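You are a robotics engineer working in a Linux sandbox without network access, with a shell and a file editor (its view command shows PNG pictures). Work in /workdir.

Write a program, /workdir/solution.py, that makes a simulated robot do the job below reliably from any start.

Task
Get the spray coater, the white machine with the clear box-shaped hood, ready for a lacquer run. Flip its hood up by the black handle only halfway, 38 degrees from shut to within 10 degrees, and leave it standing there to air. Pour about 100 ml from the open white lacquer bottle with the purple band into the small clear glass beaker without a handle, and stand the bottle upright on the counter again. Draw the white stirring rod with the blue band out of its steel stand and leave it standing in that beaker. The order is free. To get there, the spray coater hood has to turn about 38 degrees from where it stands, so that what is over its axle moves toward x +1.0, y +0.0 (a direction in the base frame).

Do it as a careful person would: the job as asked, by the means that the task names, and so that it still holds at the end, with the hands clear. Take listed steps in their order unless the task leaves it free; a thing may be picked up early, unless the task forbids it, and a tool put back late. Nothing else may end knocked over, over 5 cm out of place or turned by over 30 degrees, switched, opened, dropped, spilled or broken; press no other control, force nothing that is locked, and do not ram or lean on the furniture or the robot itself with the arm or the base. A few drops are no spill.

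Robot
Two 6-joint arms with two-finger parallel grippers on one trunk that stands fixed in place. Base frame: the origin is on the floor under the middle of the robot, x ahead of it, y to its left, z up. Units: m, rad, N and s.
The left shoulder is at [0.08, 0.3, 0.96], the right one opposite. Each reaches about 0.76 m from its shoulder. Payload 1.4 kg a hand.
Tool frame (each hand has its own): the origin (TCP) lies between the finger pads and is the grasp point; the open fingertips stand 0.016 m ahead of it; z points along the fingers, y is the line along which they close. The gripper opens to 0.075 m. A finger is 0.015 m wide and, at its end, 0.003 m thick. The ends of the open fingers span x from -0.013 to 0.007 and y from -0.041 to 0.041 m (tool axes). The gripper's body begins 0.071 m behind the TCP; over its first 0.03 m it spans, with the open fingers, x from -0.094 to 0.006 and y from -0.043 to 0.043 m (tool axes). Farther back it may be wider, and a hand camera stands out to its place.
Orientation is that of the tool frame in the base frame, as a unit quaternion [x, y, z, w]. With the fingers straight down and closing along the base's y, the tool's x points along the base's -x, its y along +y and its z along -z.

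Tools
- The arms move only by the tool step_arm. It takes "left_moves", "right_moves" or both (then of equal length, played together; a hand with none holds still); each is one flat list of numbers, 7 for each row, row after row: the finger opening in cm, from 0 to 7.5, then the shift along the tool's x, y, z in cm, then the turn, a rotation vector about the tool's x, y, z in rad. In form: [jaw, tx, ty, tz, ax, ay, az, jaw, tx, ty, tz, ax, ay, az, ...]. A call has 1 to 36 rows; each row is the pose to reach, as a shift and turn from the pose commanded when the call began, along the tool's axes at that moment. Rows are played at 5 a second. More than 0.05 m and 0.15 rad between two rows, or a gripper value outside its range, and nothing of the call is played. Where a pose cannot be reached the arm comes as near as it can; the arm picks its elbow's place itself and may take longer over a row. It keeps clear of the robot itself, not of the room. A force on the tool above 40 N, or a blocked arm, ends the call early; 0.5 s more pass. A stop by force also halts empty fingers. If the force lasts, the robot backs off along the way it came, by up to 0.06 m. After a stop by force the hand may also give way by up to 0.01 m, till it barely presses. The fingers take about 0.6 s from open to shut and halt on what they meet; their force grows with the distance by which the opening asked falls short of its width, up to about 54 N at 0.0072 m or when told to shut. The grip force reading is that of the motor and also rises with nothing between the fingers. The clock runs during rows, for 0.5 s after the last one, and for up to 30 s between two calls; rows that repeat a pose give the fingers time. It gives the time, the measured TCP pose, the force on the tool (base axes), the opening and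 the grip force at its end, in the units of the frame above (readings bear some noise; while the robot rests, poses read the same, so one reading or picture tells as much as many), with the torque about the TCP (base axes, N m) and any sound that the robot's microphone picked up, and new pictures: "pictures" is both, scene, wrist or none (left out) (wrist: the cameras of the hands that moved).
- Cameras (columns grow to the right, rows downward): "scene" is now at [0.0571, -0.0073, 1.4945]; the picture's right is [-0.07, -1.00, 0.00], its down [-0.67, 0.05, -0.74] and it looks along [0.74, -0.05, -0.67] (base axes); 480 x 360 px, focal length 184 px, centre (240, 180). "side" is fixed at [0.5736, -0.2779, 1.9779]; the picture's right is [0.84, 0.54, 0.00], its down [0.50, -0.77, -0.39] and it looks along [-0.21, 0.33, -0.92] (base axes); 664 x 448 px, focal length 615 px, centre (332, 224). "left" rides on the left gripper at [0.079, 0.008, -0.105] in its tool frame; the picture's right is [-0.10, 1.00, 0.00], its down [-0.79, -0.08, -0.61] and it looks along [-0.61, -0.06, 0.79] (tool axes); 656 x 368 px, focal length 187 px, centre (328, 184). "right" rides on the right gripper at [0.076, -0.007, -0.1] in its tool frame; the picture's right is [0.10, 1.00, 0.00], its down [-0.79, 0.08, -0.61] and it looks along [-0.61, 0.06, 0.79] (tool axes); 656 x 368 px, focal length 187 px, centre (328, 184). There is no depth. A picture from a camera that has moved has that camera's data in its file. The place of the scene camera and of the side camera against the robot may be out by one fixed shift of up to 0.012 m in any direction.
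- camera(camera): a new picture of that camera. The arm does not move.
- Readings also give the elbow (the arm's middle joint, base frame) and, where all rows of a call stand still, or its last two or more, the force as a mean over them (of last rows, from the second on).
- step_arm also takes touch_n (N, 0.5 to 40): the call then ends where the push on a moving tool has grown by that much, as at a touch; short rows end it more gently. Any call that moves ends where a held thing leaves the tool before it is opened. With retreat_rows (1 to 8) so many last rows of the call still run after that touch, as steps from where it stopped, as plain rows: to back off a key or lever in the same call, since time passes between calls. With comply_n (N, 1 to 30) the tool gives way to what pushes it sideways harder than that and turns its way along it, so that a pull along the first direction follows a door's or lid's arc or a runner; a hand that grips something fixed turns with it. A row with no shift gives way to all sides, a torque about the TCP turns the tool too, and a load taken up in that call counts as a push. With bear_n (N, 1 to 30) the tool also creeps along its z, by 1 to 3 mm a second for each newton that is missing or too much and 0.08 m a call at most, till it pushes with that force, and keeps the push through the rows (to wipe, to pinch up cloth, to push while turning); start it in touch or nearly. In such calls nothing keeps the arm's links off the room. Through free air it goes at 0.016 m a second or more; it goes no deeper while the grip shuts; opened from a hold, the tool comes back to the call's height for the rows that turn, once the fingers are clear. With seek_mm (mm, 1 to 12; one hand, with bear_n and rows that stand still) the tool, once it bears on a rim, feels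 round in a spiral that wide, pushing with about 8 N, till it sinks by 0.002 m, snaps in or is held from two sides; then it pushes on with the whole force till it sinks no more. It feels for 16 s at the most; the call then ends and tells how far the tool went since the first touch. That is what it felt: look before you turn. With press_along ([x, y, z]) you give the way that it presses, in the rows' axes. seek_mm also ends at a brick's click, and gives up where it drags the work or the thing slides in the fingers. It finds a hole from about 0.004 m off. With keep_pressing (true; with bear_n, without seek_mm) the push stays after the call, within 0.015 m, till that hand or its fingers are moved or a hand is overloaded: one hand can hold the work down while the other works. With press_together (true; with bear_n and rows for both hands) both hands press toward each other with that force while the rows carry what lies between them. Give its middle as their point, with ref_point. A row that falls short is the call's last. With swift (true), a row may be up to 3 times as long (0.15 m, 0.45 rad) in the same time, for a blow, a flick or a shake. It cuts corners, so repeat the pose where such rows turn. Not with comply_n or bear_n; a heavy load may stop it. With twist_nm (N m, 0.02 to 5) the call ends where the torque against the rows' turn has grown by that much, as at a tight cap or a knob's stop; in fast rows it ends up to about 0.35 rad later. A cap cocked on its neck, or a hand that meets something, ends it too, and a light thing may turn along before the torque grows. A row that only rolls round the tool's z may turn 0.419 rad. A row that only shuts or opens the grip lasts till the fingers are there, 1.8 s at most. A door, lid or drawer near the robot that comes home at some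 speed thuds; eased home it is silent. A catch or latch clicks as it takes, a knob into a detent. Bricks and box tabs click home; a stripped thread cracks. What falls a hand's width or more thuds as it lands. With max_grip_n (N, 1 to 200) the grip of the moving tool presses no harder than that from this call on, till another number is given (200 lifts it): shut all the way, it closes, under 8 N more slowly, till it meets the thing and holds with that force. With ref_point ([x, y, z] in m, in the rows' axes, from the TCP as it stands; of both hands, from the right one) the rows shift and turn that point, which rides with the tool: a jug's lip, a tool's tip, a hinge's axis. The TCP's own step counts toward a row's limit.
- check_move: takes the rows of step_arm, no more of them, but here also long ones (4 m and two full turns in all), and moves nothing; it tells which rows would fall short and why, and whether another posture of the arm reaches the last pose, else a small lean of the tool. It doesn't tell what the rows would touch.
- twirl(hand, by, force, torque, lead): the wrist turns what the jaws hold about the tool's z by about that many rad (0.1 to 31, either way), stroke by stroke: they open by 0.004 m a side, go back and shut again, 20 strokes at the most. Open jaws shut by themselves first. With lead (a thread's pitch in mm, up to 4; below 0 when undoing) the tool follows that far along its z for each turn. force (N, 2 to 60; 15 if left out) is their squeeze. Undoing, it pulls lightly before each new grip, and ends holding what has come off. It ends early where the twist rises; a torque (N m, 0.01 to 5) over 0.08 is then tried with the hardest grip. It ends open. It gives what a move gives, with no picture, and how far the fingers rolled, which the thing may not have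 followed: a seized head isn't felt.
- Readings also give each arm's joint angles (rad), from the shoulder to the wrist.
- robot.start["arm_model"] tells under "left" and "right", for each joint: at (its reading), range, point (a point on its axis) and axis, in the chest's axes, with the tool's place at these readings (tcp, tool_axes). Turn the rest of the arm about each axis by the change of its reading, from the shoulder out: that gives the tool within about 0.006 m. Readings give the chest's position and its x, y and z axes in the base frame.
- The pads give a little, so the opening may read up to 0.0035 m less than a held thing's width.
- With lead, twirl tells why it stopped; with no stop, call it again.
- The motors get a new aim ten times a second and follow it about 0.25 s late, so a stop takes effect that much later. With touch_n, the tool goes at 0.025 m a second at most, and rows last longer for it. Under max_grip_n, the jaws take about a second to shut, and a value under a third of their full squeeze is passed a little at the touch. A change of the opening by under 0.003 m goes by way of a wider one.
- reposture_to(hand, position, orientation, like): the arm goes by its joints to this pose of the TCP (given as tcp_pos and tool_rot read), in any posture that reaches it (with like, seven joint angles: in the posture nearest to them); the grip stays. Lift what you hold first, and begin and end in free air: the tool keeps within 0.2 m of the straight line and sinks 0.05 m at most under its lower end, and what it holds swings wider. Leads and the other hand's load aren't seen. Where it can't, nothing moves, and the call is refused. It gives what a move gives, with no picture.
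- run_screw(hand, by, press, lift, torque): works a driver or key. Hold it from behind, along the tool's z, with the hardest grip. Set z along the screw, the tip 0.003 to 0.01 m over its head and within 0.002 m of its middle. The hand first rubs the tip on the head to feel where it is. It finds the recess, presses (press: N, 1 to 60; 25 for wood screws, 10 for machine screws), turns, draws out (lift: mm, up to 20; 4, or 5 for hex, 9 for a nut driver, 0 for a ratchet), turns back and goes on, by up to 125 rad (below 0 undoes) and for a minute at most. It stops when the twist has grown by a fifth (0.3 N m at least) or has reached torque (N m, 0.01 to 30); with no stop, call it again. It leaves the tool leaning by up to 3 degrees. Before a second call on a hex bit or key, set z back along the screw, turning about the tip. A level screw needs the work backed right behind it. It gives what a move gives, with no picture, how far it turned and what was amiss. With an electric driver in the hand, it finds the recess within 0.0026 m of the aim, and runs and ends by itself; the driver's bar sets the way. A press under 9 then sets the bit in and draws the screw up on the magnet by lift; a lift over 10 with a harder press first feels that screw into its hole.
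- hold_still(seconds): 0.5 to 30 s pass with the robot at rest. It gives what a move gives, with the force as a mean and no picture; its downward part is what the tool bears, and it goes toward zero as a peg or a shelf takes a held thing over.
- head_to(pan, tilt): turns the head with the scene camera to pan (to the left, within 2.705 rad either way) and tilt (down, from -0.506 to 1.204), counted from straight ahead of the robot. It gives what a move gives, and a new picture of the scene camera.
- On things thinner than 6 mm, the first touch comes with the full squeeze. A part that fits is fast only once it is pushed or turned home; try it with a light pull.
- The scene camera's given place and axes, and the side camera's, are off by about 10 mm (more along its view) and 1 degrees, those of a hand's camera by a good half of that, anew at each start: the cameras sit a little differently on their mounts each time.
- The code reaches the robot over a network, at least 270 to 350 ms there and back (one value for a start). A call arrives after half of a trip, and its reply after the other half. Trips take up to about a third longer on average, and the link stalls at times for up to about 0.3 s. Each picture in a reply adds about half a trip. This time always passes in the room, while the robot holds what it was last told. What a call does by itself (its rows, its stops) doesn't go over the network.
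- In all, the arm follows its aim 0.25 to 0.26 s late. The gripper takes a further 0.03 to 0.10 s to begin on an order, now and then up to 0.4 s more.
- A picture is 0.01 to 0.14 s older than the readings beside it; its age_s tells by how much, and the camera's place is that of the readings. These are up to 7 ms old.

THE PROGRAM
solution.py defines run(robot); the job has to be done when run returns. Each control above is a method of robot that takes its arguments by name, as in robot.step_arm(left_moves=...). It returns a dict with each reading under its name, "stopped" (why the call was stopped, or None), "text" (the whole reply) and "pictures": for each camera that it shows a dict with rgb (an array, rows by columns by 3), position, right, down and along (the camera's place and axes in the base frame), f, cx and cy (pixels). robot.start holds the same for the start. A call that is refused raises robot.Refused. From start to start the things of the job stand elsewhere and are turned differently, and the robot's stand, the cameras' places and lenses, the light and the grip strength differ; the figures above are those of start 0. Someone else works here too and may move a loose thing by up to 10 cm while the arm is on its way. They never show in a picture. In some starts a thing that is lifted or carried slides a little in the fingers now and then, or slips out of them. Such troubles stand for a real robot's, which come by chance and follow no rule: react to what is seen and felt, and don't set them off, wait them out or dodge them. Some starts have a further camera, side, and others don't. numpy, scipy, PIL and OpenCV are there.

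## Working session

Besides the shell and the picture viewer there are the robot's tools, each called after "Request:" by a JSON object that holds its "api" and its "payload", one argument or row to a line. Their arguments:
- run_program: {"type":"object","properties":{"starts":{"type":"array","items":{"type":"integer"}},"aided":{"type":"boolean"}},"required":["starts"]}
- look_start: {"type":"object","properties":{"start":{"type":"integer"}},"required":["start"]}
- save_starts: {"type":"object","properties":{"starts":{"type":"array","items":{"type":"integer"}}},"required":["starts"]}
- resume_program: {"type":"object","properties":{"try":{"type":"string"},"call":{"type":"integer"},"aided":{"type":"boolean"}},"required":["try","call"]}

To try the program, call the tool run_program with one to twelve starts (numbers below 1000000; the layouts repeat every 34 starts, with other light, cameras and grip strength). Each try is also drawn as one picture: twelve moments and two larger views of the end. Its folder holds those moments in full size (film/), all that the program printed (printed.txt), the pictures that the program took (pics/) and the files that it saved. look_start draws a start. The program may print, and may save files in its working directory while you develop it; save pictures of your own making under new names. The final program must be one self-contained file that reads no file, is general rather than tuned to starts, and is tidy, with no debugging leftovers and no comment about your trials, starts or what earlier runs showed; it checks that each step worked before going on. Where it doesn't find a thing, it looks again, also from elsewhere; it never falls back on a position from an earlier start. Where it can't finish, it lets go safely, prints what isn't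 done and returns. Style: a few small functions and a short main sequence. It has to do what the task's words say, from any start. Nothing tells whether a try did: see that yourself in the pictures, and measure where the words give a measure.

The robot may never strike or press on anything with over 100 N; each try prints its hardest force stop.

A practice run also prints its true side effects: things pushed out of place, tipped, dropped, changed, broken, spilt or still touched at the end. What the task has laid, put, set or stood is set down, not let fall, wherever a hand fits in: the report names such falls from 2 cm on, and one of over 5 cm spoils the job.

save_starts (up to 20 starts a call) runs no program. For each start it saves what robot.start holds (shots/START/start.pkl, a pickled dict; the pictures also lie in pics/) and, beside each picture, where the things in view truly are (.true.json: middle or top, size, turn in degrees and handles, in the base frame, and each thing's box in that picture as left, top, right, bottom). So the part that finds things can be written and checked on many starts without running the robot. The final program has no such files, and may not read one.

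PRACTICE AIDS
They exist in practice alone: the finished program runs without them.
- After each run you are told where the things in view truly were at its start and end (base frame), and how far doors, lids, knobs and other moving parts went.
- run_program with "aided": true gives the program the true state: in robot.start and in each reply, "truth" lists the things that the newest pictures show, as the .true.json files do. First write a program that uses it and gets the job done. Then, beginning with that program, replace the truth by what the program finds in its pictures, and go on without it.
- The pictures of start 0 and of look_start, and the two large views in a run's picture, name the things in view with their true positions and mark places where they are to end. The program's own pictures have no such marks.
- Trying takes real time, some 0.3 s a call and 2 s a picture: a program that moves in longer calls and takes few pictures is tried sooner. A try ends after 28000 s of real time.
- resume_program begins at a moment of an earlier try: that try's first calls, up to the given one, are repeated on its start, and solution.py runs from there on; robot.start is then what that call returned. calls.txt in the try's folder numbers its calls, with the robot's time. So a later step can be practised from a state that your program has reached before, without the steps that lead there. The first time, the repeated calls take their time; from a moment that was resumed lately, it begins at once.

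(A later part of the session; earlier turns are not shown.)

View /tmp/a.png

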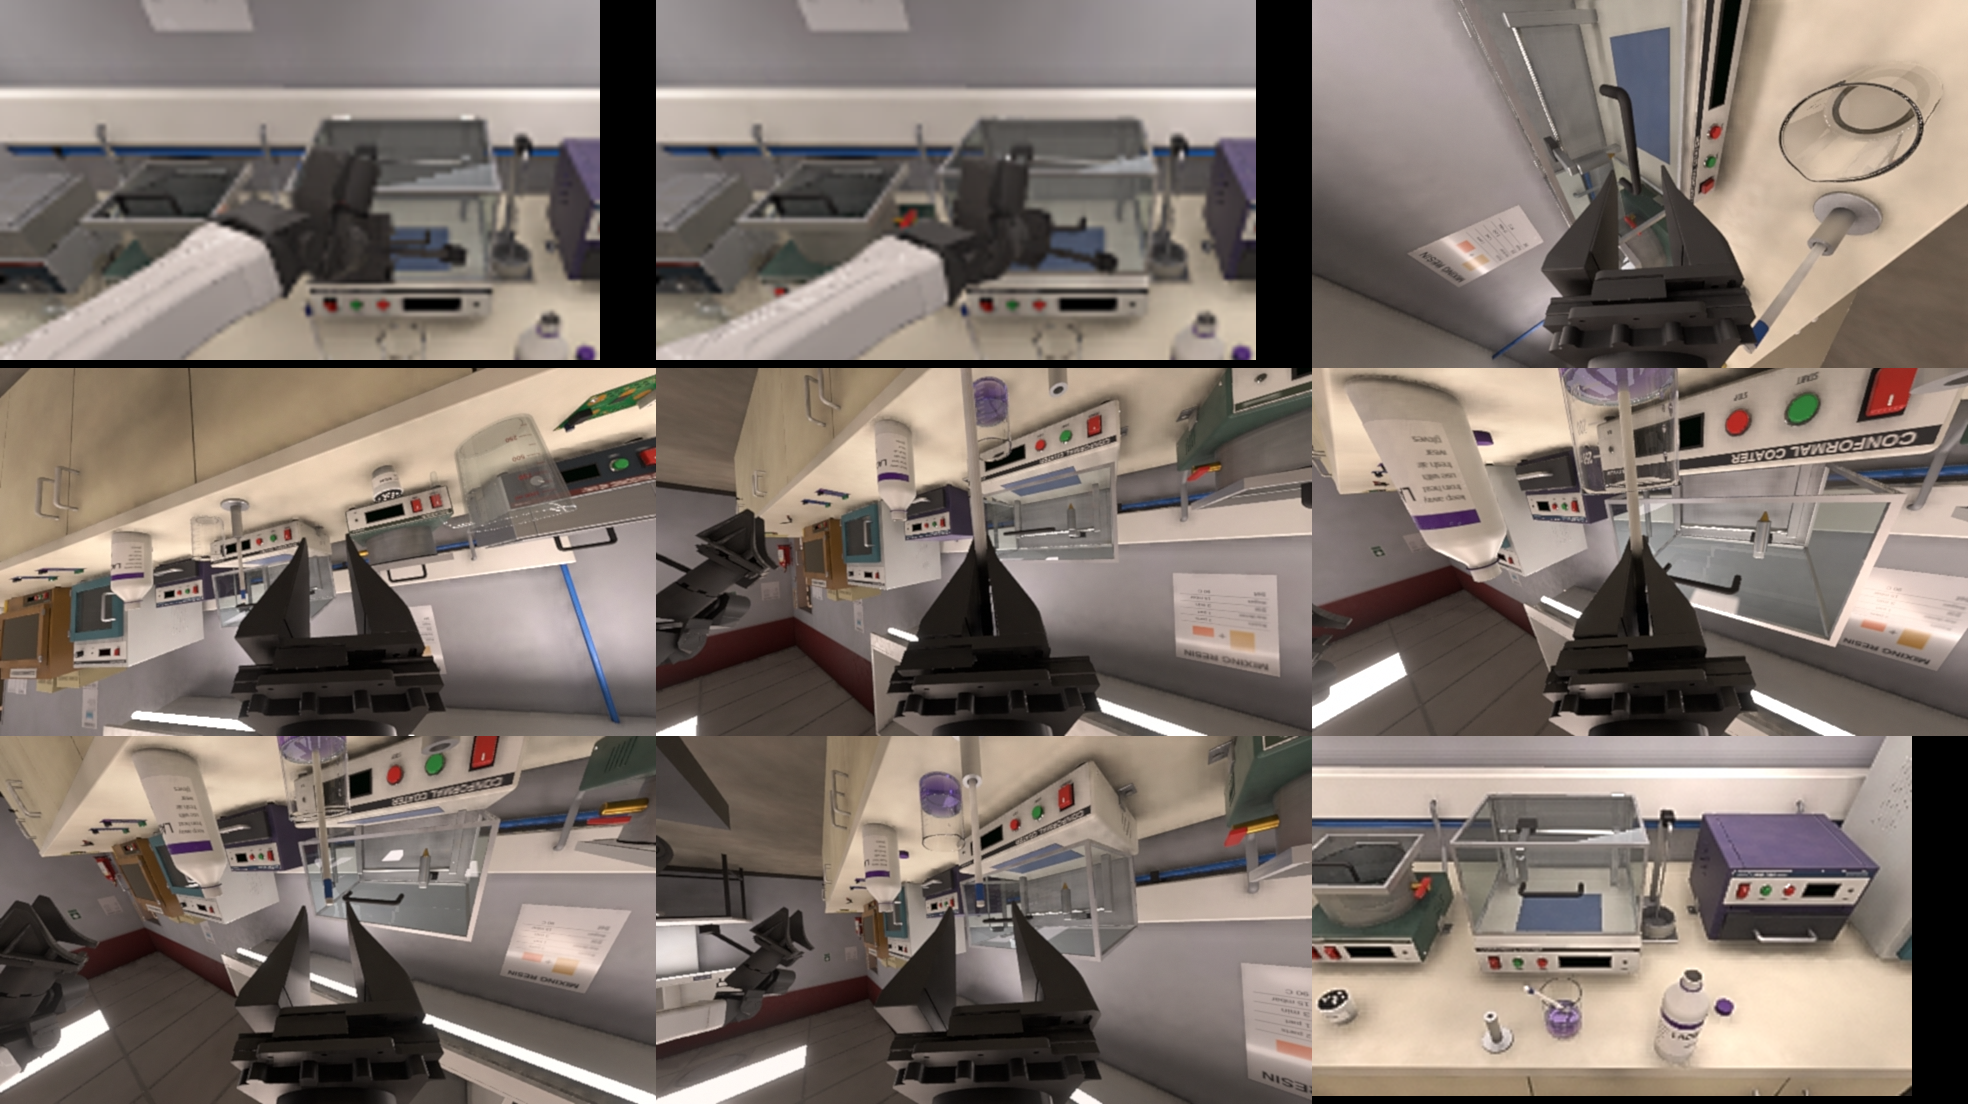

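```bash
cd /workdir/dev; ls; wc -l s/*.py; cat s/a_geo.py s/b_view.py
```

```text
base.py
build.sh
devlog.py
e1.py
e2.py
e3.py
e4.py
kin.py
lab.py
mk.sh
mont.py
per.py
pl.py
s
summ.py
t1.py
t10.py
t11.py
t2.py
t20.py
t21.py
t22.py
t23.py
t24.py
t25.py
t26.py
t27.py
t28.py
t29.py
t3.py
t30.py
t31.py
t32.py
t33.py
t34.py
t35.py
t36.py
t37.py
t38.py
t39.py
t4.py
t40.py
t41.py
t42.py
t43.py
t5.py
t6.py
t7.py
t8.py
t9.py
vis.py
x1.py
   53 s/a_geo.py
   81 s/b_view.py
  123 s/c_models.py
   84 s/d_plan.py
  220 s/e_hand.py
  199 s/f_steps.py
  760 total
import re
from functools import partial
from itertools import product

import cv2
import numpy as np
from scipy.spatial.transform import Rotation

X, Y, Z = np.eye(3)
COUNTER, OPEN = 0.9, 0.075
HOOD_ANGLE = 38
HOOD_LEAD = 16  # degrees by which the soft arm's aim runs ahead of the hood
LEVEL = 0.0315  # of 100 ml in the beaker

BOTTLE_R, BOTTLE_H, NECK_R = 0.036, 0.188, 0.0135
BEAKER_R, BEAKER_H = 0.034, 0.095
ROD_R, ROD_L, STAND_H = 0.004, 0.2, 0.075
HANDLE, HINGE = np.array([0, 0, 0.198]), np.array([0.317, 0, 0.268])


def unit(a):
    return a / np.maximum(np.linalg.norm(a, axis=-1, keepdims=True), 1e-9)


def rot(vector):
    return Rotation.from_rotvec(vector).as_matrix()


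def rotvec(matrix):
    return Rotation.from_matrix(matrix).as_rotvec()


def turn(axis, degrees):
    return rot(np.radians(degrees) * axis)


def heading(azimuth):
    return turn(Z, azimuth) @ X


def tool(azimuth, pitch, roll=0):
    """Orientation of a hand that points to azimuth, pitched down; roll 0 has its camera below."""
    return turn(Z, azimuth) @ turn(Y, 90 + pitch) @ turn(Z, roll)


def between(poses, step, angle):
    """The poses after the first, filled in so that no step is longer than this (m, rad)."""
    filled = []
    for (p, R), (q, S) in zip(poses, poses[1:]):
        w = rotvec(R.T @ S)
        n = int(max(np.linalg.norm(q - p) / step, np.linalg.norm(w) / angle)) + 1
        filled += [(p + (q - p) * k / n, R @ rot(w * k / n)) for k in range(1, n + 1)]
    return filled


# Colours as weights on the logarithm of red, green and blue.
DARK, RED, BLUE, PURPLE = (-1 / 3, -1 / 3, -1 / 3), (1, -1, 0), (-1, 0, 1), (0.4, -1, 0.6)


class View:
    """One picture with its camera. Its measures take strokes: rows of points in the room."""

    def __init__(self, picture):
        self.rgb, self.f = picture["rgb"], picture["f"]
        self.centre = np.array([picture["cx"], picture["cy"]]) - 0.5
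        self.p = np.array(picture["position"], float)
        self.R = rot(rotvec(np.c_[picture["right"], picture["down"], picture["along"]]))
        self.channels = {}

    def project(self, points):
        d = (points - self.p) @ self.R
        return self.centre + self.f * d[..., :2] / np.maximum(d[..., 2:], 1e-3)

    def sample(self, colour, pixels):
        if colour not in self.channels:
            self.channels[colour] = np.log(self.rgb + np.float32(15)) @ np.float32(colour)
        return cv2.remap(self.channels[colour], np.float32(pixels), None, cv2.INTER_LINEAR, None, cv2.BORDER_CONSTANT, np.nan)

    def across(self, colour, stroke, offsets):
        """The colour at these distances (pixels) to the left of a stroke."""
        pixels = self.project(stroke)
        left = unit(np.gradient(pixels, axis=-2))[..., ::-1] * (1, -1)
        return [self.sample(colour, pixels + offset * left) for offset in offsets]

    def edge(self, colour, stroke, scale):
        """From -1 to 1 at each point: how much more of the colour lies left of the stroke than right."""
        left, right = self.across(colour, stroke, (1.1, -1.1))
        return np.nan_to_num(np.tanh((left - right) / scale))

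    def ridge(self, colour, stroke, scale, width=1.5):
        """From 0 to 1 at each point: how much more of the colour lies on the stroke than on both sides."""
        left, middle, right = self.across(colour, stroke, (width, 0, -width))
        return np.nan_to_num(np.tanh(np.maximum(middle - np.maximum(left, right), 0) / scale))

    def level(self):
        """Turns the camera so that the picture's straight lines run along the room's axes."""
        grey = cv2.createCLAHE(2.0, (4, 4)).apply(cv2.cvtColor(self.rgb, cv2.COLOR_RGB2GRAY))
        ends = cv2.createLineSegmentDetector().detect(grey)[0].reshape(-1, 2, 2)
        length = np.linalg.norm(ends[:, 0] - ends[:, 1], axis=1)
        ends, length = ends[length > 15], length[length > 15]
        rays = np.dstack([(ends - self.centre) / self.f, np.ones((len(ends), 2))]) @ self.R.T
        planes = unit(np.cross(rays[:, 0], rays[:, 1]))
        turns = rot(np.radians(grid([8] * 3, [1] * 3)))
        misfit = np.abs(planes @ turns.transpose(0, 2, 1)).min(-1)
        Q = turns[(np.exp(-(misfit / 0.015) ** 2) @ length).argmax()]
        for width in (0.02, 0.015, 0.01, 0.01, 0.008, 0.008):
            normals = planes @ Q.T
            axes = np.eye(3)[np.abs(normals).argmin(1)]
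            misfit, J = (normals * axes).sum(1), np.cross(normals, axes)
            weighted = J.T * length * np.exp(-(misfit / width) ** 2)
            Q = rot(-np.linalg.solve(weighted @ J + np.eye(3), weighted @ misfit)) @ Q
        self.R = Q @ self.R
        return Q


def grid(spans, steps):
    axes = [step * np.arange(-round(span / step), round(span / step) + 1) for span, step in zip(spans, steps)]
    return np.stack(np.meshgrid(*axes), -1).reshape(-1, len(axes))


def search(score, guess, spans, step):
    """The best score within spans of the guess, and its place: a grid, then its best peaks refined."""
    steps = np.ones(len(spans)) * step
    places = guess + grid(spans, steps)
    scores = np.concatenate([score(part) for part in np.array_split(places, len(places) // 3000 + 1)])
    around, peaks = grid(2 * steps * (np.array(spans) > 0), steps), []
    for _ in range(4):
        best = places[scores.argmax()]
        scores[(np.abs(places - best) < 2.5 * steps).all(1)] = -np.inf
        for size in (0.5, 0.25, 0.25, 0.12, 0.06):
            fine = score(best + size * around)
            best = best + size * around[fine.argmax()]
        peaks.append((fine.max(), best))
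    return max(peaks, key=lambda peak: peak[0])
```

```bash
cd /workdir/dev; cat s/d_plan.py s/e_hand.py
```

```text
# Balls (x, y, z, radius) that fill half of a hand, and (height, radius) that fill a carried thing.
FINGER_BALLS = np.array([(-3, 2, 10, 7), (-8, 4, -8, 12), (-4, 7, -35, 13), (-30, 7, -35, 13), (-8, 12, -62, 16),
                         (-44, 12, -60, 16), (-80, 12, -64, 16)]) / 1000
BODY_BALLS = np.array([(-18, 22, -93, 26), (-70, 22, -93, 26), (-44, 0, -125, 34), (-44, 0, -170, 40),
                       (-44, 0, -215, 50), (82, 0, -110, 22), (35, 0, -125, 15)]) / 1000
LOAD_BALLS = {"bottle": np.array([(25, 42), (55, 37), (85, 37), (120, 37), (155, 24), (178, 16)]) / 1000,
              "rod": np.c_[np.linspace(0, ROD_L, 11), np.full(11, 0.008)]}


class Grip:
    """How a long thing sits in a hand: its lower end in the tool's frame, and the hand's pitch when it is upright."""

    def __init__(self, name, height, pitch, jaw):
        self.name, self.pitch, self.jaw = name, pitch, jaw
        self.foot = -height * self.axis

    @property
    def axis(self):
        return Z @ tool(0, self.pitch)

    def pose(self, foot, azimuth, lean=np.eye(3)):
        """The hand's pose that puts the thing's lower end there."""
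        R = lean @ tool(azimuth, self.pitch)
        return foot - R @ self.foot, R


def backed(pose, distance):
    return pose[0] - distance * pose[1][:, 2], pose[1]


def box(points, low, high):
    outside = np.maximum(np.array(low) - points, points - np.array(high))
    return np.linalg.norm(np.maximum(outside, 0), axis=-1) + np.minimum(outside.max(-1), 0)


def post(points, radius, height):
    return box(np.stack([np.hypot(points[..., 0], points[..., 1]), points[..., 2]], -1), (-1, -1), (radius, height))


def distances(places, hood, points):
    """From points to the trunk, the counter, the machines and the loose things."""
    at = points - places["coater"]
    on_hood = (at - HINGE) @ turn(Y, hood) + HINGE
    fixed = [post(points, 0.07, 1.6), box(at, (-0.2, -2, -1), (1, 2, 0)), box(at, (0.012, -0.168, 0), (0.33, 0.168, 0.09)),
             box(at, (0.04, 0.2, 0), (1, 2, 0.25)), box(at, (0.1, -2, 0), (1, -0.17, 0.27))]
    hood = [box(on_hood, (0.032, -0.162, 0.09), (0.32, 0.162, 0.27)), box(on_hood, (-0.005, -0.055, 0.193), (0.035, 0.055, 0.203))]
    found = {"fixed": np.min(fixed, 0), "hood": np.min(hood, 0)}
    for name, posts in {"bottle": [(BOTTLE_R, 0.15), (0.017, BOTTLE_H)], "beaker": [(BEAKER_R + 0.003, BEAKER_H)],
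                        "stand": [(0.028, 0.008), (0.01, STAND_H)], "rod": [(0.005, ROD_L + 0.01)]}.items():
        if name in places:
            found[name] = np.min([post(points - places[name], *size) for size in posts], 0)
    return found


def joint_room(model, chest, p, R):
    """For each pose, how far (rad) the arm's joints stay from their ends; below zero where it is out of reach."""
    free = np.ptp(model["range"], axis=1) > 0
    at, span, points, axes = (np.array(model[key])[free] for key in ("at", "range", "point", "axis"))
    q = np.zeros((len(p), len(at)))
    for _ in range(20):
        M, t, pivots, hinges = np.tile(np.eye(3), (len(p), 1, 1)), np.array(chest), [], []
        for point, axis, angle in zip(points, axes, q.T):
            pivots.append(M @ point + t)
            hinges.append(M @ axis)
            M = M @ rot(angle[:, None] * axis)
            t = pivots[-1] - M @ point
        tcp, hinges = M @ model["tcp"] + t, np.stack(hinges, 1)
        error = np.c_[p - tcp, 0.2 * rotvec(R @ model["tool_axes"] @ M.transpose(0, 2, 1))]
        J = np.concatenate([np.cross(hinges, tcp[:, None] - np.stack(pivots, 1)), 0.2 * hinges], -1)
        step = np.linalg.solve(J @ J.transpose(0, 2, 1) + 1e-4 * np.eye(6), J @ error[..., None])[..., 0]
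        q = np.clip(q + step / np.maximum(1, np.abs(step).max(1, keepdims=True) / 0.4), *(span.T - at))
    return np.minimum(at + q - span[:, 0], span[:, 1] - at - q).min(1) - 20 * np.linalg.norm(error, axis=1)


def best(options, margins, purpose=None):
    """The option that keeps farthest from things and from the joints' ends, over the fewest poses."""
    rated = [(margins(*option), option) for option in options]
    room, option = min(rated, key=lambda pair: (np.exp(-pair[0] / 0.006) + 0.001).sum())
    note("plan", purpose, [o for o in option if np.isscalar(o)], "room", round(1000 * room.min()))  #DEV
    if purpose and room.min() < 0:
        raise Trouble(f"there is no room to {purpose}")
    return option


class Trouble(Exception):
    """A step did not go as planned."""


class Hand:
    """One arm. It is given poses in the room; its camera tells how its readings differ from those."""

    def __init__(self, bench, side):
        self.bench, self.robot, self.side = bench, bench.robot, side
        self.sign = 1 if side == "left" else -1
        self.shift, self.twist = np.zeros(3), np.eye(3)
        self.jaw, self.grip = OPEN, None
        self.read(self.robot.start)
        self.aim = self.p, self.R
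        view = View(self.robot.start["pictures"][side])
        view.p, view.R = self.R.T @ (view.p - self.p), self.R.T @ view.R
        self.camera = view.p + search(partial(finger_score, view), np.zeros(3), [0.02] * 3, 0.002)[1], view.R

    def read(self, reply):
        self.p = np.array(reply[f"{self.side}_tcp_pos"])
        self.R = Rotation.from_quat(reply[f"{self.side}_tool_rot"]).as_matrix()
        self.opening = reply[f"{self.side}_opening"]

    @property
    def pose(self):
        return self.p + self.shift, self.twist @ self.R

    @property
    def lag(self):
        """How far the soft arm is commanded beyond where it is."""
        return self.aim[0] - self.p, self.aim[1] @ self.R.T

    def play(self, aims, **options):
        for first in range(0, len(aims), 36):
            part, (p, R) = aims[first:first + 36], self.aim
            rows = [float(v) for q, S in part for v in (100 * self.jaw, *100 * (q - p) @ R, *rotvec(R.T @ S))]
            reply = self.robot.step_arm(**{f"{self.side}_moves": rows}, **options)
            self.read(reply)
            self.aim = part[-1]
            trace(self, reply)  #DEV
            if reply["stopped"]:
                self.aim = self.p, self.R
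                raise Trouble(reply["stopped"])
            if short := re.search(r"as far as the arm can: rows? (\d+)", reply["text"]):
                self.aim = part[int(short[1]) - 1]
                raise Trouble(f"the {self.side} arm fell short")
        return reply

    def move(self, *way, pace=0.02, loose=False):
        """Through these poses at pace (m a row). Unless loose, the arm's present lag is made up for."""
        lag, sag = (np.zeros(3), np.eye(3)) if loose else self.lag
        aims = [(p - self.shift + lag, sag @ self.twist.T @ R) for p, R in way]
        self.play(between([self.aim] + aims, pace, 3.3 * pace))

    def set_jaw(self, jaw, force=200):
        self.jaw = jaw
        self.play([self.aim] * 3, max_grip_n=force)

    def margins(self, way, grip=None, jaw=None, skip=()):
        """For each pose, the room (m) that is left to things or, counted alike, to the joints' ends."""
        p, R = map(np.array, zip(*way))
        half = np.r_[FINGER_BALLS + (0, (grip.jaw if jaw is None else jaw) / 2, 0, 0), BODY_BALLS]
        balls = np.r_[half, half * (1, -1, 1, 1)]
        if grip:
            shape, skip = LOAD_BALLS[grip.name], (*skip, grip.name)
            balls = np.r_[balls, np.c_[grip.foot + shape[:, :1] * grip.axis, shape[:, 1]]]
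        points = p[:, None] + balls[:, :3] @ R.transpose(0, 2, 1)
        found = distances(self.bench.places, self.bench.hood, points)
        gaps = np.min([d - balls[:, 3] for name, d in found.items() if name not in skip], (0, 2))
        start = self.robot.start
        return np.minimum(gaps, 0.15 * joint_room(start["arm_model"][self.side], start["chest position"], p - self.shift, self.twist.T @ R))

    def travel(self, goal):
        """To the goal: straight, or drawn back and raised where things are in the way."""
        ways = [[self.pose, goal]]
        for x, z in product((1, 0.42, 0.36, 0.3), (0, 1.1, 1.17, 1.25)):
            via = [(np.array([min(p[0], x), p[1], max(p[2], z)]), R) for p, R in ways[0]]
            ways += [[self.pose, *through, goal] for through in (via, via[:1], via[1:])]
        here = self.margins([self.pose], self.grip, self.jaw)
        way, = best([[way] for way in ways],
                    lambda way: self.margins(between(way, 0.02, 0.15), self.grip, self.jaw) - np.minimum(here - 0.005, 0), "move")
        self.move(*way[1:], pace=0.02 if self.grip else 0.04, loose=not self.grip)

    def park(self):
        goal = np.array([0.25, 0.4 * self.sign, 1.08]), tool(-15 * self.sign, 45)
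        if np.linalg.norm(self.pose[0] - goal[0]) > 0.05:
            self.travel(goal)
            self.look()
            if np.linalg.norm(self.lag[0]) > 0.012:
                self.aim = self.p, self.R

    def picture(self, rest=1):
        """A picture after so many rows at rest, with its camera in the tool's frame."""
        view = View(self.play([self.aim] * rest, pictures="wrist")["pictures"][self.side])
        view.p, view.R = self.camera
        return view

    def look(self, rest=1, settle=True):
        """A picture with its camera in the room. To settle is to correct the hand's pose by it."""
        view = self.picture(rest)
        if self.grip and self.grip.name == "bottle":
            self.check_grip(view)
        if settle:
            view.R = self.R @ self.camera[1]
            self.twist = view.level()
        p, R = self.pose
        view.p, view.R = p + R @ self.camera[0], R @ self.camera[1]
        if settle:
            self.shift = self.shift + self.bench.register(view)
        note("look", self.side, "shift", 1000 * self.shift, "twist", np.degrees(rotvec(self.twist)))  #DEV
        return view

    def check_grip(self, view):
        """Follows the bottle where it slides or turns between the fingers."""
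        grip = self.grip
        height = -grip.foot @ grip.axis

        def placed(fits):
            axis = -np.sin(10 * fits[:, 2:]) * Z - np.cos(10 * fits[:, 2:]) * X
            return fits[:, :1] * X + fits[:, 1:2] * Z - height * axis, axis

        guess = np.r_[(grip.foot + height * grip.axis)[::2], np.radians(grip.pitch) / 10]
        score, fit = search(lambda fits: held_bottle_score(view, *placed(fits)), guess, (0.024, 0.014, 0.024), 0.002)
        note("held", round(float(score), 2), 1000 * placed(fit[None])[0][0], np.degrees(10 * fit[2]).round(1))  #DEV
        if score > 0.45:
            grip.foot, grip.pitch = placed(fit[None])[0][0], np.degrees(10 * fit[2])

    def find(self, name, view, span=0.03):
        """Corrects a thing's place by this view."""
        model, least = SIGHTS[name]
        score, place = search(partial(model, view), self.bench.places[name], [span] * 3, 0.003)
        note("find", name, round(float(score), 2), 1000 * (place - self.bench.places[name]))  #DEV
        if score < least:
            raise Trouble(f"the {name} is no longer where it was")
        self.bench.places[name] = place

    def let_go(self, jaw, away=0.075, bear=0):
        """Takes the strain off the arm, all but a rise of bear (m), opens and draws back."""
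        p, R = self.pose
        self.move((p + bear * Z, R), pace=0.01, loose=True)
        self.grip = None
        self.set_jaw(jaw)
        self.move(backed((p, R), 0.01), backed((p, R), away), pace=0.012, loose=True)


SIGHTS = {"bottle": (bottle_score, 0.32), "beaker": (beaker_score, 0.34), "rod": (stand_score, 0.37)}


class Bench:
    """The robot's hands, and where it has seen the things."""

    def __init__(self, robot):
        self.robot, self.places, self.hood = robot, {}, 0
        self.hands = [Hand(self, side) for side in ("left", "right")]

    def register(self, view):
        """Shifts the view's camera so that it sees the coater at its place, and returns the shift."""
        if "coater" not in self.places:
            score, place = search(partial(coater_score, view), np.array([0.65, 0, COUNTER]), (0.2, 0.45, 0), 0.005)
            score, place = search(partial(coater_score, view), place, (0.04, 0.02, 0.04), 0.004)
            if score < 0.4:
                raise Trouble("the spray coater is not to be seen")
            self.places["coater"] = np.r_[place[:2], COUNTER]
        score, place = search(partial(coater_score, view), self.places["coater"], [0.045] * 3, 0.003)
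        note("coater", round(float(score), 2))  #DEV
        shift = (self.places["coater"] - place) * (score > 0.3)
        view.p = view.p + shift
        return shift

    def head_view(self, pan=0, tilt=0.8):
        view = View(self.robot.head_to(pan=pan, tilt=tilt)["pictures"]["scene"])
        view.level()
        self.register(view)
        return view

    def views(self):
        for pan, tilt in ((0, 0.8), (0.35, 0.9), (-0.35, 0.9)):
            yield self.head_view(pan, tilt)
        for hand in self.hands:
            hand.travel((np.array([0.3, 0.15 * hand.sign, 1.16]), tool(-15 * hand.sign, 50)))
            view = hand.look()
            hand.park()
            yield view

    def spot(self, view, names):
        """Seeks these things all over the counter and returns those that it saw."""
        seen = set()
        if "hood" in names:
            score, (angle,) = search(lambda a: handle_score(view, self.handle(a)), np.array([50.0]), [55], 0.25)
            note("spot hood", round(float(score), 2), angle.round(1))  #DEV
            if score > 0.35:
                self.hood = angle
                seen.add("hood")
        for name in names & set(SIGHTS):
            model, least = SIGHTS[name]
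            middle = self.places["coater"] * (1, 0, 1) - 0.08 * X
            score, place = search(partial(model, view), middle, (0.13, 0.45, 0), 0.004)
            note("spot", name, round(float(score), 2), 1000 * place)  #DEV
            if score > least:
                self.places[name] = place
                seen.add(name)
        if "rod" in seen:
            self.places["stand"] = self.places["rod"]
        return seen

    def survey(self, *needed):
        """Looks for all things, with the hands out of the way, and from elsewhere too for the needed ones."""
        for hand in self.hands:
            hand.park()
        missing = {"hood", *SIGHTS}
        for view in self.views():
            missing -= self.spot(view, missing)
            if not missing & set(needed):
                return view
        raise Trouble(f"the {' and the '.join(missing & set(needed))} could not be found")

    def handle(self, angle):
        return self.places["coater"] + HINGE + turn(Y, angle) @ (HANDLE - HINGE)
```

```bash
cd /workdir/dev; cat s/f_steps.py devlog.py x1.py build.sh t43.py
```

```text
def unfold(bench):
    """Lifts the hands from beside the counter, so that the head sees all of it."""
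    bench.head_view()
    for hand in bench.hands:
        hand.move((np.array([0.26, hand.p[1], 1.0]), tool(0, 85)), pace=0.04, loose=True)


def hood_pose(bench, angle, azimuth, pitch, last_pitch, roll):
    """A hand on the handle. It points the more upward the higher that is, so as to stay in reach."""
    return bench.handle(angle), turn(Y, pitch + (last_pitch - pitch) * angle / (HOOD_ANGLE + HOOD_LEAD)) @ tool(azimuth, 0, roll)


def held_angle(hand):
    """The hood's angle, told from the hand that holds its handle."""
    (x, _, z), (x0, _, z0) = hand.pose[0] - hand.bench.places["coater"] - HINGE, HANDLE - HINGE
    return np.degrees(np.arctan2(z, -x) - np.arctan2(z0, -x0))


def raise_hood(bench):
    bench.survey("hood")
    if abs(bench.hood - HOOD_ANGLE) < 5:
        return

    def margins(hand, *posture):
        way = [backed(hood_pose(bench, bench.hood, *posture), d) for d in (0.11, 0.07, 0.03, 0)]
        way += [hood_pose(bench, angle, *posture) for angle in np.linspace(bench.hood, HOOD_ANGLE + HOOD_LEAD + 2, 5)]
        return hand.margins(way, jaw=0.035, skip=["hood"])

    postures = product(bench.hands, (0, -15, 15, -30, 30), (15, 25, 35, 45), (-18, -28), (90, -90))
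    hand, *posture = best(postures, margins, "reach the handle")
    hand.jaw, aim = 0.035, bench.hood
    grasp = hood_pose(bench, aim, *posture)
    hand.travel(backed(grasp, 0.11))
    for distance in (0.055, 0.002):
        hand.look()
        hand.move(backed(grasp, distance), pace=0.012)
    try:
        hand.set_jaw(0, force=10)
        if not 0.005 < hand.opening < 0.02:
            raise Trouble("the fingers missed the handle")
        for _ in range(20):
            bench.hood = held_angle(hand)
            note("hood", bench.hood.round(1), "aim", round(aim, 1))  #DEV
            if abs(bench.hood - HOOD_ANGLE) < 2:
                break
            aim += np.clip(0.7 * (HOOD_ANGLE - bench.hood), -5, 5)
            hand.move(hood_pose(bench, aim, *posture), pace=0.01, loose=True)
    finally:
        bench.hood = held_angle(hand)
        hand.let_go(0.03, bear=0.02 * (aim > bench.hood + 4))
    bench.survey("hood")
    if abs(bench.hood - HOOD_ANGLE) > 5:
        raise Trouble(f"the hood stands at {bench.hood:.0f} degrees")


def pour_pose(bench, grip, tilt, azimuth, side):
    """The bottle tips sideways from the hand, and its lip comes over the beaker as it does."""
    toward, tilts = azimuth + 82 * side, (0, 30, 45, 60, 72, 88)
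    along = np.interp(tilt, tilts, (-0.1, -0.06, -0.03, -0.015, -0.012, -0.012))
    above = np.interp(tilt, tilts, (0.14, 0.12, 0.105, 0.085, 0.071, 0.065))
    lip = bench.places["beaker"] + along * heading(toward) + (BEAKER_H + above) * Z
    lean = turn(heading(toward + 90), tilt)
    return grip.pose(lip - lean @ (BOTTLE_H * Z + NECK_R * heading(toward)), azimuth, lean)


def reach_margins(hand, grip, place, azimuth, rise=0.06):
    """For the way in to a standing thing, and up with it."""
    grasp = grip.pose(place, azimuth)
    way = [backed(grasp, d) for d in (0.13, 0.09, 0.05, 0.02, 0)] + [grip.pose(place + rise * Z, azimuth)]
    return hand.margins(way, jaw=OPEN, skip=[grip.name])


def take(hand, grip, azimuth, jaw, stops, lift=0.0):
    """Closes in on a standing thing, looking at it from each stop, and grips it."""
    def grasp():
        return grip.pose(hand.bench.places[grip.name] + lift * Z, azimuth)

    hand.jaw = jaw
    hand.travel(backed(grasp(), stops[0]))
    for stop in (*stops[1:], 0):
        hand.find(grip.name, hand.look())
        hand.move(backed(grasp(), stop), pace=0.012)
    hand.set_jaw(0)
    hand.picture()  #DEV
    if abs(hand.opening - grip.jaw) > 0.006:
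        hand.let_go(jaw)
        raise Trouble(f"the fingers missed the {grip.name}")
    hand.grip = grip


def pour(hand, *posture):
    """Tips the bottle a little at a time while the hand's camera watches the lacquer rise."""
    bench, tilt, level, rise = hand.bench, 0, 0, 0
    hand.travel(pour_pose(bench, hand.grip, 0, *posture))
    try:
        for tilt in (0, 30, 45):
            hand.move(pour_pose(bench, hand.grip, tilt, *posture))
        hand.find("beaker", hand.look())
        while level + 0.1 * rise < LEVEL - 0.001:
            tilt += 5 if tilt < 60 else np.clip((LEVEL - level - 0.5 * rise) / 0.006, 0.1, 2.5)
            if tilt > 100:
                raise Trouble("the bottle is empty")
            hand.move(pour_pose(bench, hand.grip, tilt, *posture), pace=0.012)
            view = hand.look(rest=6 if level else 2, settle=False)
            if not level:
                hand.find("beaker", view, 0.009)
            rise = lacquer_level(view, bench.places["beaker"]) - level
            level += rise
            note("tilt", round(tilt, 1), "level", round(1000 * level, 1))  #DEV
    finally:
        for back in (65, 45, 30, 0):
            if back < tilt:
                hand.move(pour_pose(bench, hand.grip, back, *posture), pace=0.03)
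                if back == 65: note("back", lacquer_level(hand.look(settle=False), bench.places["beaker"]))  #DEV


def put_bottle(hand, azimuth):
    grip, place = hand.grip, hand.bench.places["bottle"]
    hand.travel(grip.pose(place + 0.04 * Z, azimuth))
    hand.look(settle=False)
    for height in (0.025, 0.012):
        hand.move(grip.pose(place + height * Z, azimuth), pace=0.01)
    hand.move(grip.pose(place - 0.004 * Z, azimuth), pace=0.006, loose=True)
    hand.let_go(OPEN)


def pour_lacquer(bench):
    bench.survey("bottle", "beaker")
    grip = Grip("bottle", 0.08, 20, 2 * BOTTLE_R)

    def reaching(hand, azimuth):
        return reach_margins(hand, grip, bench.places["bottle"], azimuth)

    def pouring(hand, *posture):
        return hand.margins([pour_pose(bench, grip, tilt, *posture) for tilt in (0, 30, 45, 60, 75, 90)], grip)

    plans = [best(product([hand], range(-70, 71, 10)), reaching) + best(product([hand], range(-64, 65, 8), (1, -1)), pouring)[1:]
             for hand in bench.hands]
    hand, azimuth, *posture = best(plans, lambda hand, azimuth, *posture: np.r_[reaching(hand, azimuth), pouring(hand, *posture)], "pour")
    take(hand, grip, azimuth, OPEN, (0.13, 0.06))
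    errors = hand.shift, hand.twist
    try:
        for _ in range(2):
            hand.move(grip.pose(bench.places["bottle"] + 0.055 * Z, azimuth), pace=0.012)
        hand.look(settle=False)
        pour(hand, *posture)
    finally:
        hand.shift, hand.twist = errors
        put_bottle(hand, azimuth)


def stand_rod(bench):
    bench.survey("rod", "beaker")
    grip = Grip("rod", 0.14, 38, 2 * ROD_R)

    def dipping(azimuth):
        lean = turn(heading(azimuth + 90), -20)
        return [grip.pose(bench.places["beaker"] + along * heading(azimuth) + height * Z, azimuth, lean)
                for along, height in ((0, 0.125), (0.005, 0.08), (0.014, 0.02), (0.016, 0.003))]

    def watching(azimuth, back, height):
        return grip.pose(bench.places["beaker"] - back * heading(azimuth) + height * Z, azimuth)

    hand, azimuth = best(product(bench.hands, range(-60, 61, 15)), lambda hand, azimuth: reach_margins(hand, grip, bench.places["rod"], azimuth, 0.11), "reach the rod")
    take(hand, grip, azimuth, 0.045, (0.13, 0.07), 0.008)
    foot = hand.pose[0] + hand.pose[1] @ grip.foot
    for height in (0.02, 0.05, 0.1):
        hand.move(grip.pose(foot + height * Z, azimuth), pace=0.01)
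    hand.picture()  #DEV
    azimuth, back, height = best([(a, *spot) for a in range(-60, 61, 15) for spot in ((0.12, 0.05), (0.19, 0.125))],
                                 lambda azimuth, *spot: np.r_[hand.margins([watching(azimuth, *spot)], grip), hand.margins(dipping(azimuth), jaw=0.03, skip=["rod"])], "dip the rod")
    hand.travel(watching(azimuth, back, height))
    view = hand.look()
    hand.find("beaker", view)
    note("level", lacquer_level(view, bench.places["beaker"]))  #DEV
    hand.travel(dipping(azimuth)[0])
    for pose in dipping(azimuth):
        hand.move(pose, pace=0.012)
    hand.picture()  #DEV
    hand.let_go(0.03, away=0.11)
    bench.places["rod"] = bench.places["beaker"] - 0.075 * heading(azimuth)
    hand.picture()  #DEV
    bench.survey("beaker")


def run(robot):
    robot = Logged(robot)  #DEV
    bench = Bench(robot)
    unfold(bench)
    for step in (raise_hood, pour_lacquer, stand_rod):
        for _ in range(1):
            try:
                step(bench)
                break
            except Trouble as trouble:
                print(f"{step.__name__}: {trouble}")
    robot.dump()  #DEV


import pickle, sys, time, traceback
np.set_printoptions(precision=1, suppress=True, linewidth=200)
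NOTES, LOG = [], []
def where():
    f = sys._getframe(2); names = []
    while f and f.f_code.co_name != 'run':
        if f.f_code.co_name not in ('play', 'call', '<lambda>'): names.append(f.f_code.co_name)
        f = f.f_back
    return '/'.join(names[::-1])
def note(*a): NOTES.append('      ' + ' '.join(str(x) for x in a))
def trace(h, r):
    NOTES.append('%3d t%.0f %s %s p%s lag%s sag%s op%.1f %s' % (len(LOG), r['t'], where(), h.side[0], (1000 * h.p).round().astype(int), (1000 * h.lag[0]).round().astype(int), np.degrees(rotvec(h.lag[1])), 1000 * h.opening,
        (r['stopped'] or '') + ''.join(l for l in r['text'].split('\n') if 'as far as' in l or 'sound' in l or 'heard' in l)))
class Logged:
    def __init__(s, robot):
        s.robot = robot; s.start = robot.start; s.Refused = robot.Refused; LOG.append(('start', robot.start)); s.t0 = time.process_time()
    def __getattr__(s, n):
        def call(**k):
            try: r = getattr(s.robot, n)(**k)
            except Exception: s.dump(); raise
            LOG.append((where(), r)); return r
        return call
    def dump(s):
        pickle.dump(LOG, open('log.pkl', 'wb')); open('notes.txt', 'w').write('\n'.join(NOTES) + '\ncpu %.0f\n' % (time.process_time() - s.t0))

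def angle_of(hand):
    arm = hand.pose[0] - hand.bench.places["coater"] - HINGE
    return np.degrees(np.arctan2(arm[2], -arm[0]) + np.arctan2(.07, .317))
def run(robot):
    robot = Logged(robot); bench = Bench(robot); unfold(bench); bench.survey("hood")
    hand = bench.hands[0]; posture = (-15, 30, 0, 90); hand.jaw = .035
    grasp = hood_pose(bench, 0, *posture)
    hand.travel(backed(grasp, 0.11)); hand.look(); hand.move(backed(grasp, 0.055)); hand.look(); hand.move(grasp, pace=0.012)
    hand.set_jaw(0, force=8)
    def show():
        r = LOG[-1][1]; note('angle %.1f' % angle_of(hand), 'pitch %.0f' % np.degrees(np.arctan2(-hand.pose[1][2, 2], hand.pose[1][0, 2])), r['left_force'], r['left_moment'], [x['now'] for x in r.get('truth', []) if 'hood' in x['name']])
    try:
        for lead in range(4, 70, 4):
            a = angle_of(hand)
            if a > 37: break
            hand.move((bench.handle(lead), turn(Y, -min(lead, 16) * .6) @ hood_pose(bench, a, *posture)[1]), pace=.012, loose=True); show()
    except Trouble as t: print(t); show()
    hand.let_go(.035); bench.survey('hood')
    robot.dump()
#!/bin/bash
cd /workdir/dev
if [ "$1" = final ]; then cat s/*.py | grep -v '#DEV' > ../solution.py; else cat s/*.py devlog.py > ../solution.py; fi
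python3 -m py_compile ../solution.py && wc -l ../solution.py
import re
from pl import *
np.set_printoptions(precision=2,suppress=True,linewidth=200)
run=sys.argv[1]; L=loadlog(run); M=L[0][1]['arm_model']; chest=L[0][1]['chest position']; s=sys.argv[4] if len(sys.argv)>4 else 'left'
N={int(l[:3]):l for l in open(f'../runs/{run}/notes.txt') if re.match(r'\s*\d+ t\d',l)}
def jac(model,q):
    free=np.ptp(model['range'],axis=1)>0
    at,span,points,axes=(np.array(model[k])[free] for k in('at','range','point','axis'))
    Mx,t,P,A=np.eye(3),np.array(chest),[],[]
    for point,axis,angle in zip(points,axes,q-at):
        P.append(Mx@point+t); A.append(Mx@axis); Mx=Mx@rot(angle*axis); t=P[-1]-Mx@point
    tcp=Mx@model['tcp']+t; A=np.array(A)
    return np.c_[np.cross(A,tcp-np.array(P)),A]
for i in range(int(sys.argv[2]),int(sys.argv[3])):
    r=L[i-1][1]
    lag,sag=[np.array(x.split(),float) for x in re.findall(r'(?:lag|sag)\[([^\]]*)\]',N[i])]
    p=np.array(r[s+'_tcp_pos']); R=Rotation.from_quat(r[s+'_tool_rot']).as_matrix()
    rm,q=joint_room(M[s],chest,np.array([p,p+lag/1000]),np.array([R,rot(np.radians(sag))@R]))
    J=jac(M[s],q[0]); tau=J@np.r_[r[s+'_force'],r[s+'_moment']]
    print(i,'q',np.degrees(q[0]).round(),'dq',np.degrees(q[1]-q[0]).round(1),'tau',tau.round(1),r[s+'_force'],r[s+'_moment'],r[s+'_finger_force'],[x['now'] for x in r.get('truth',[]) if 'hood' in x['name']])
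```

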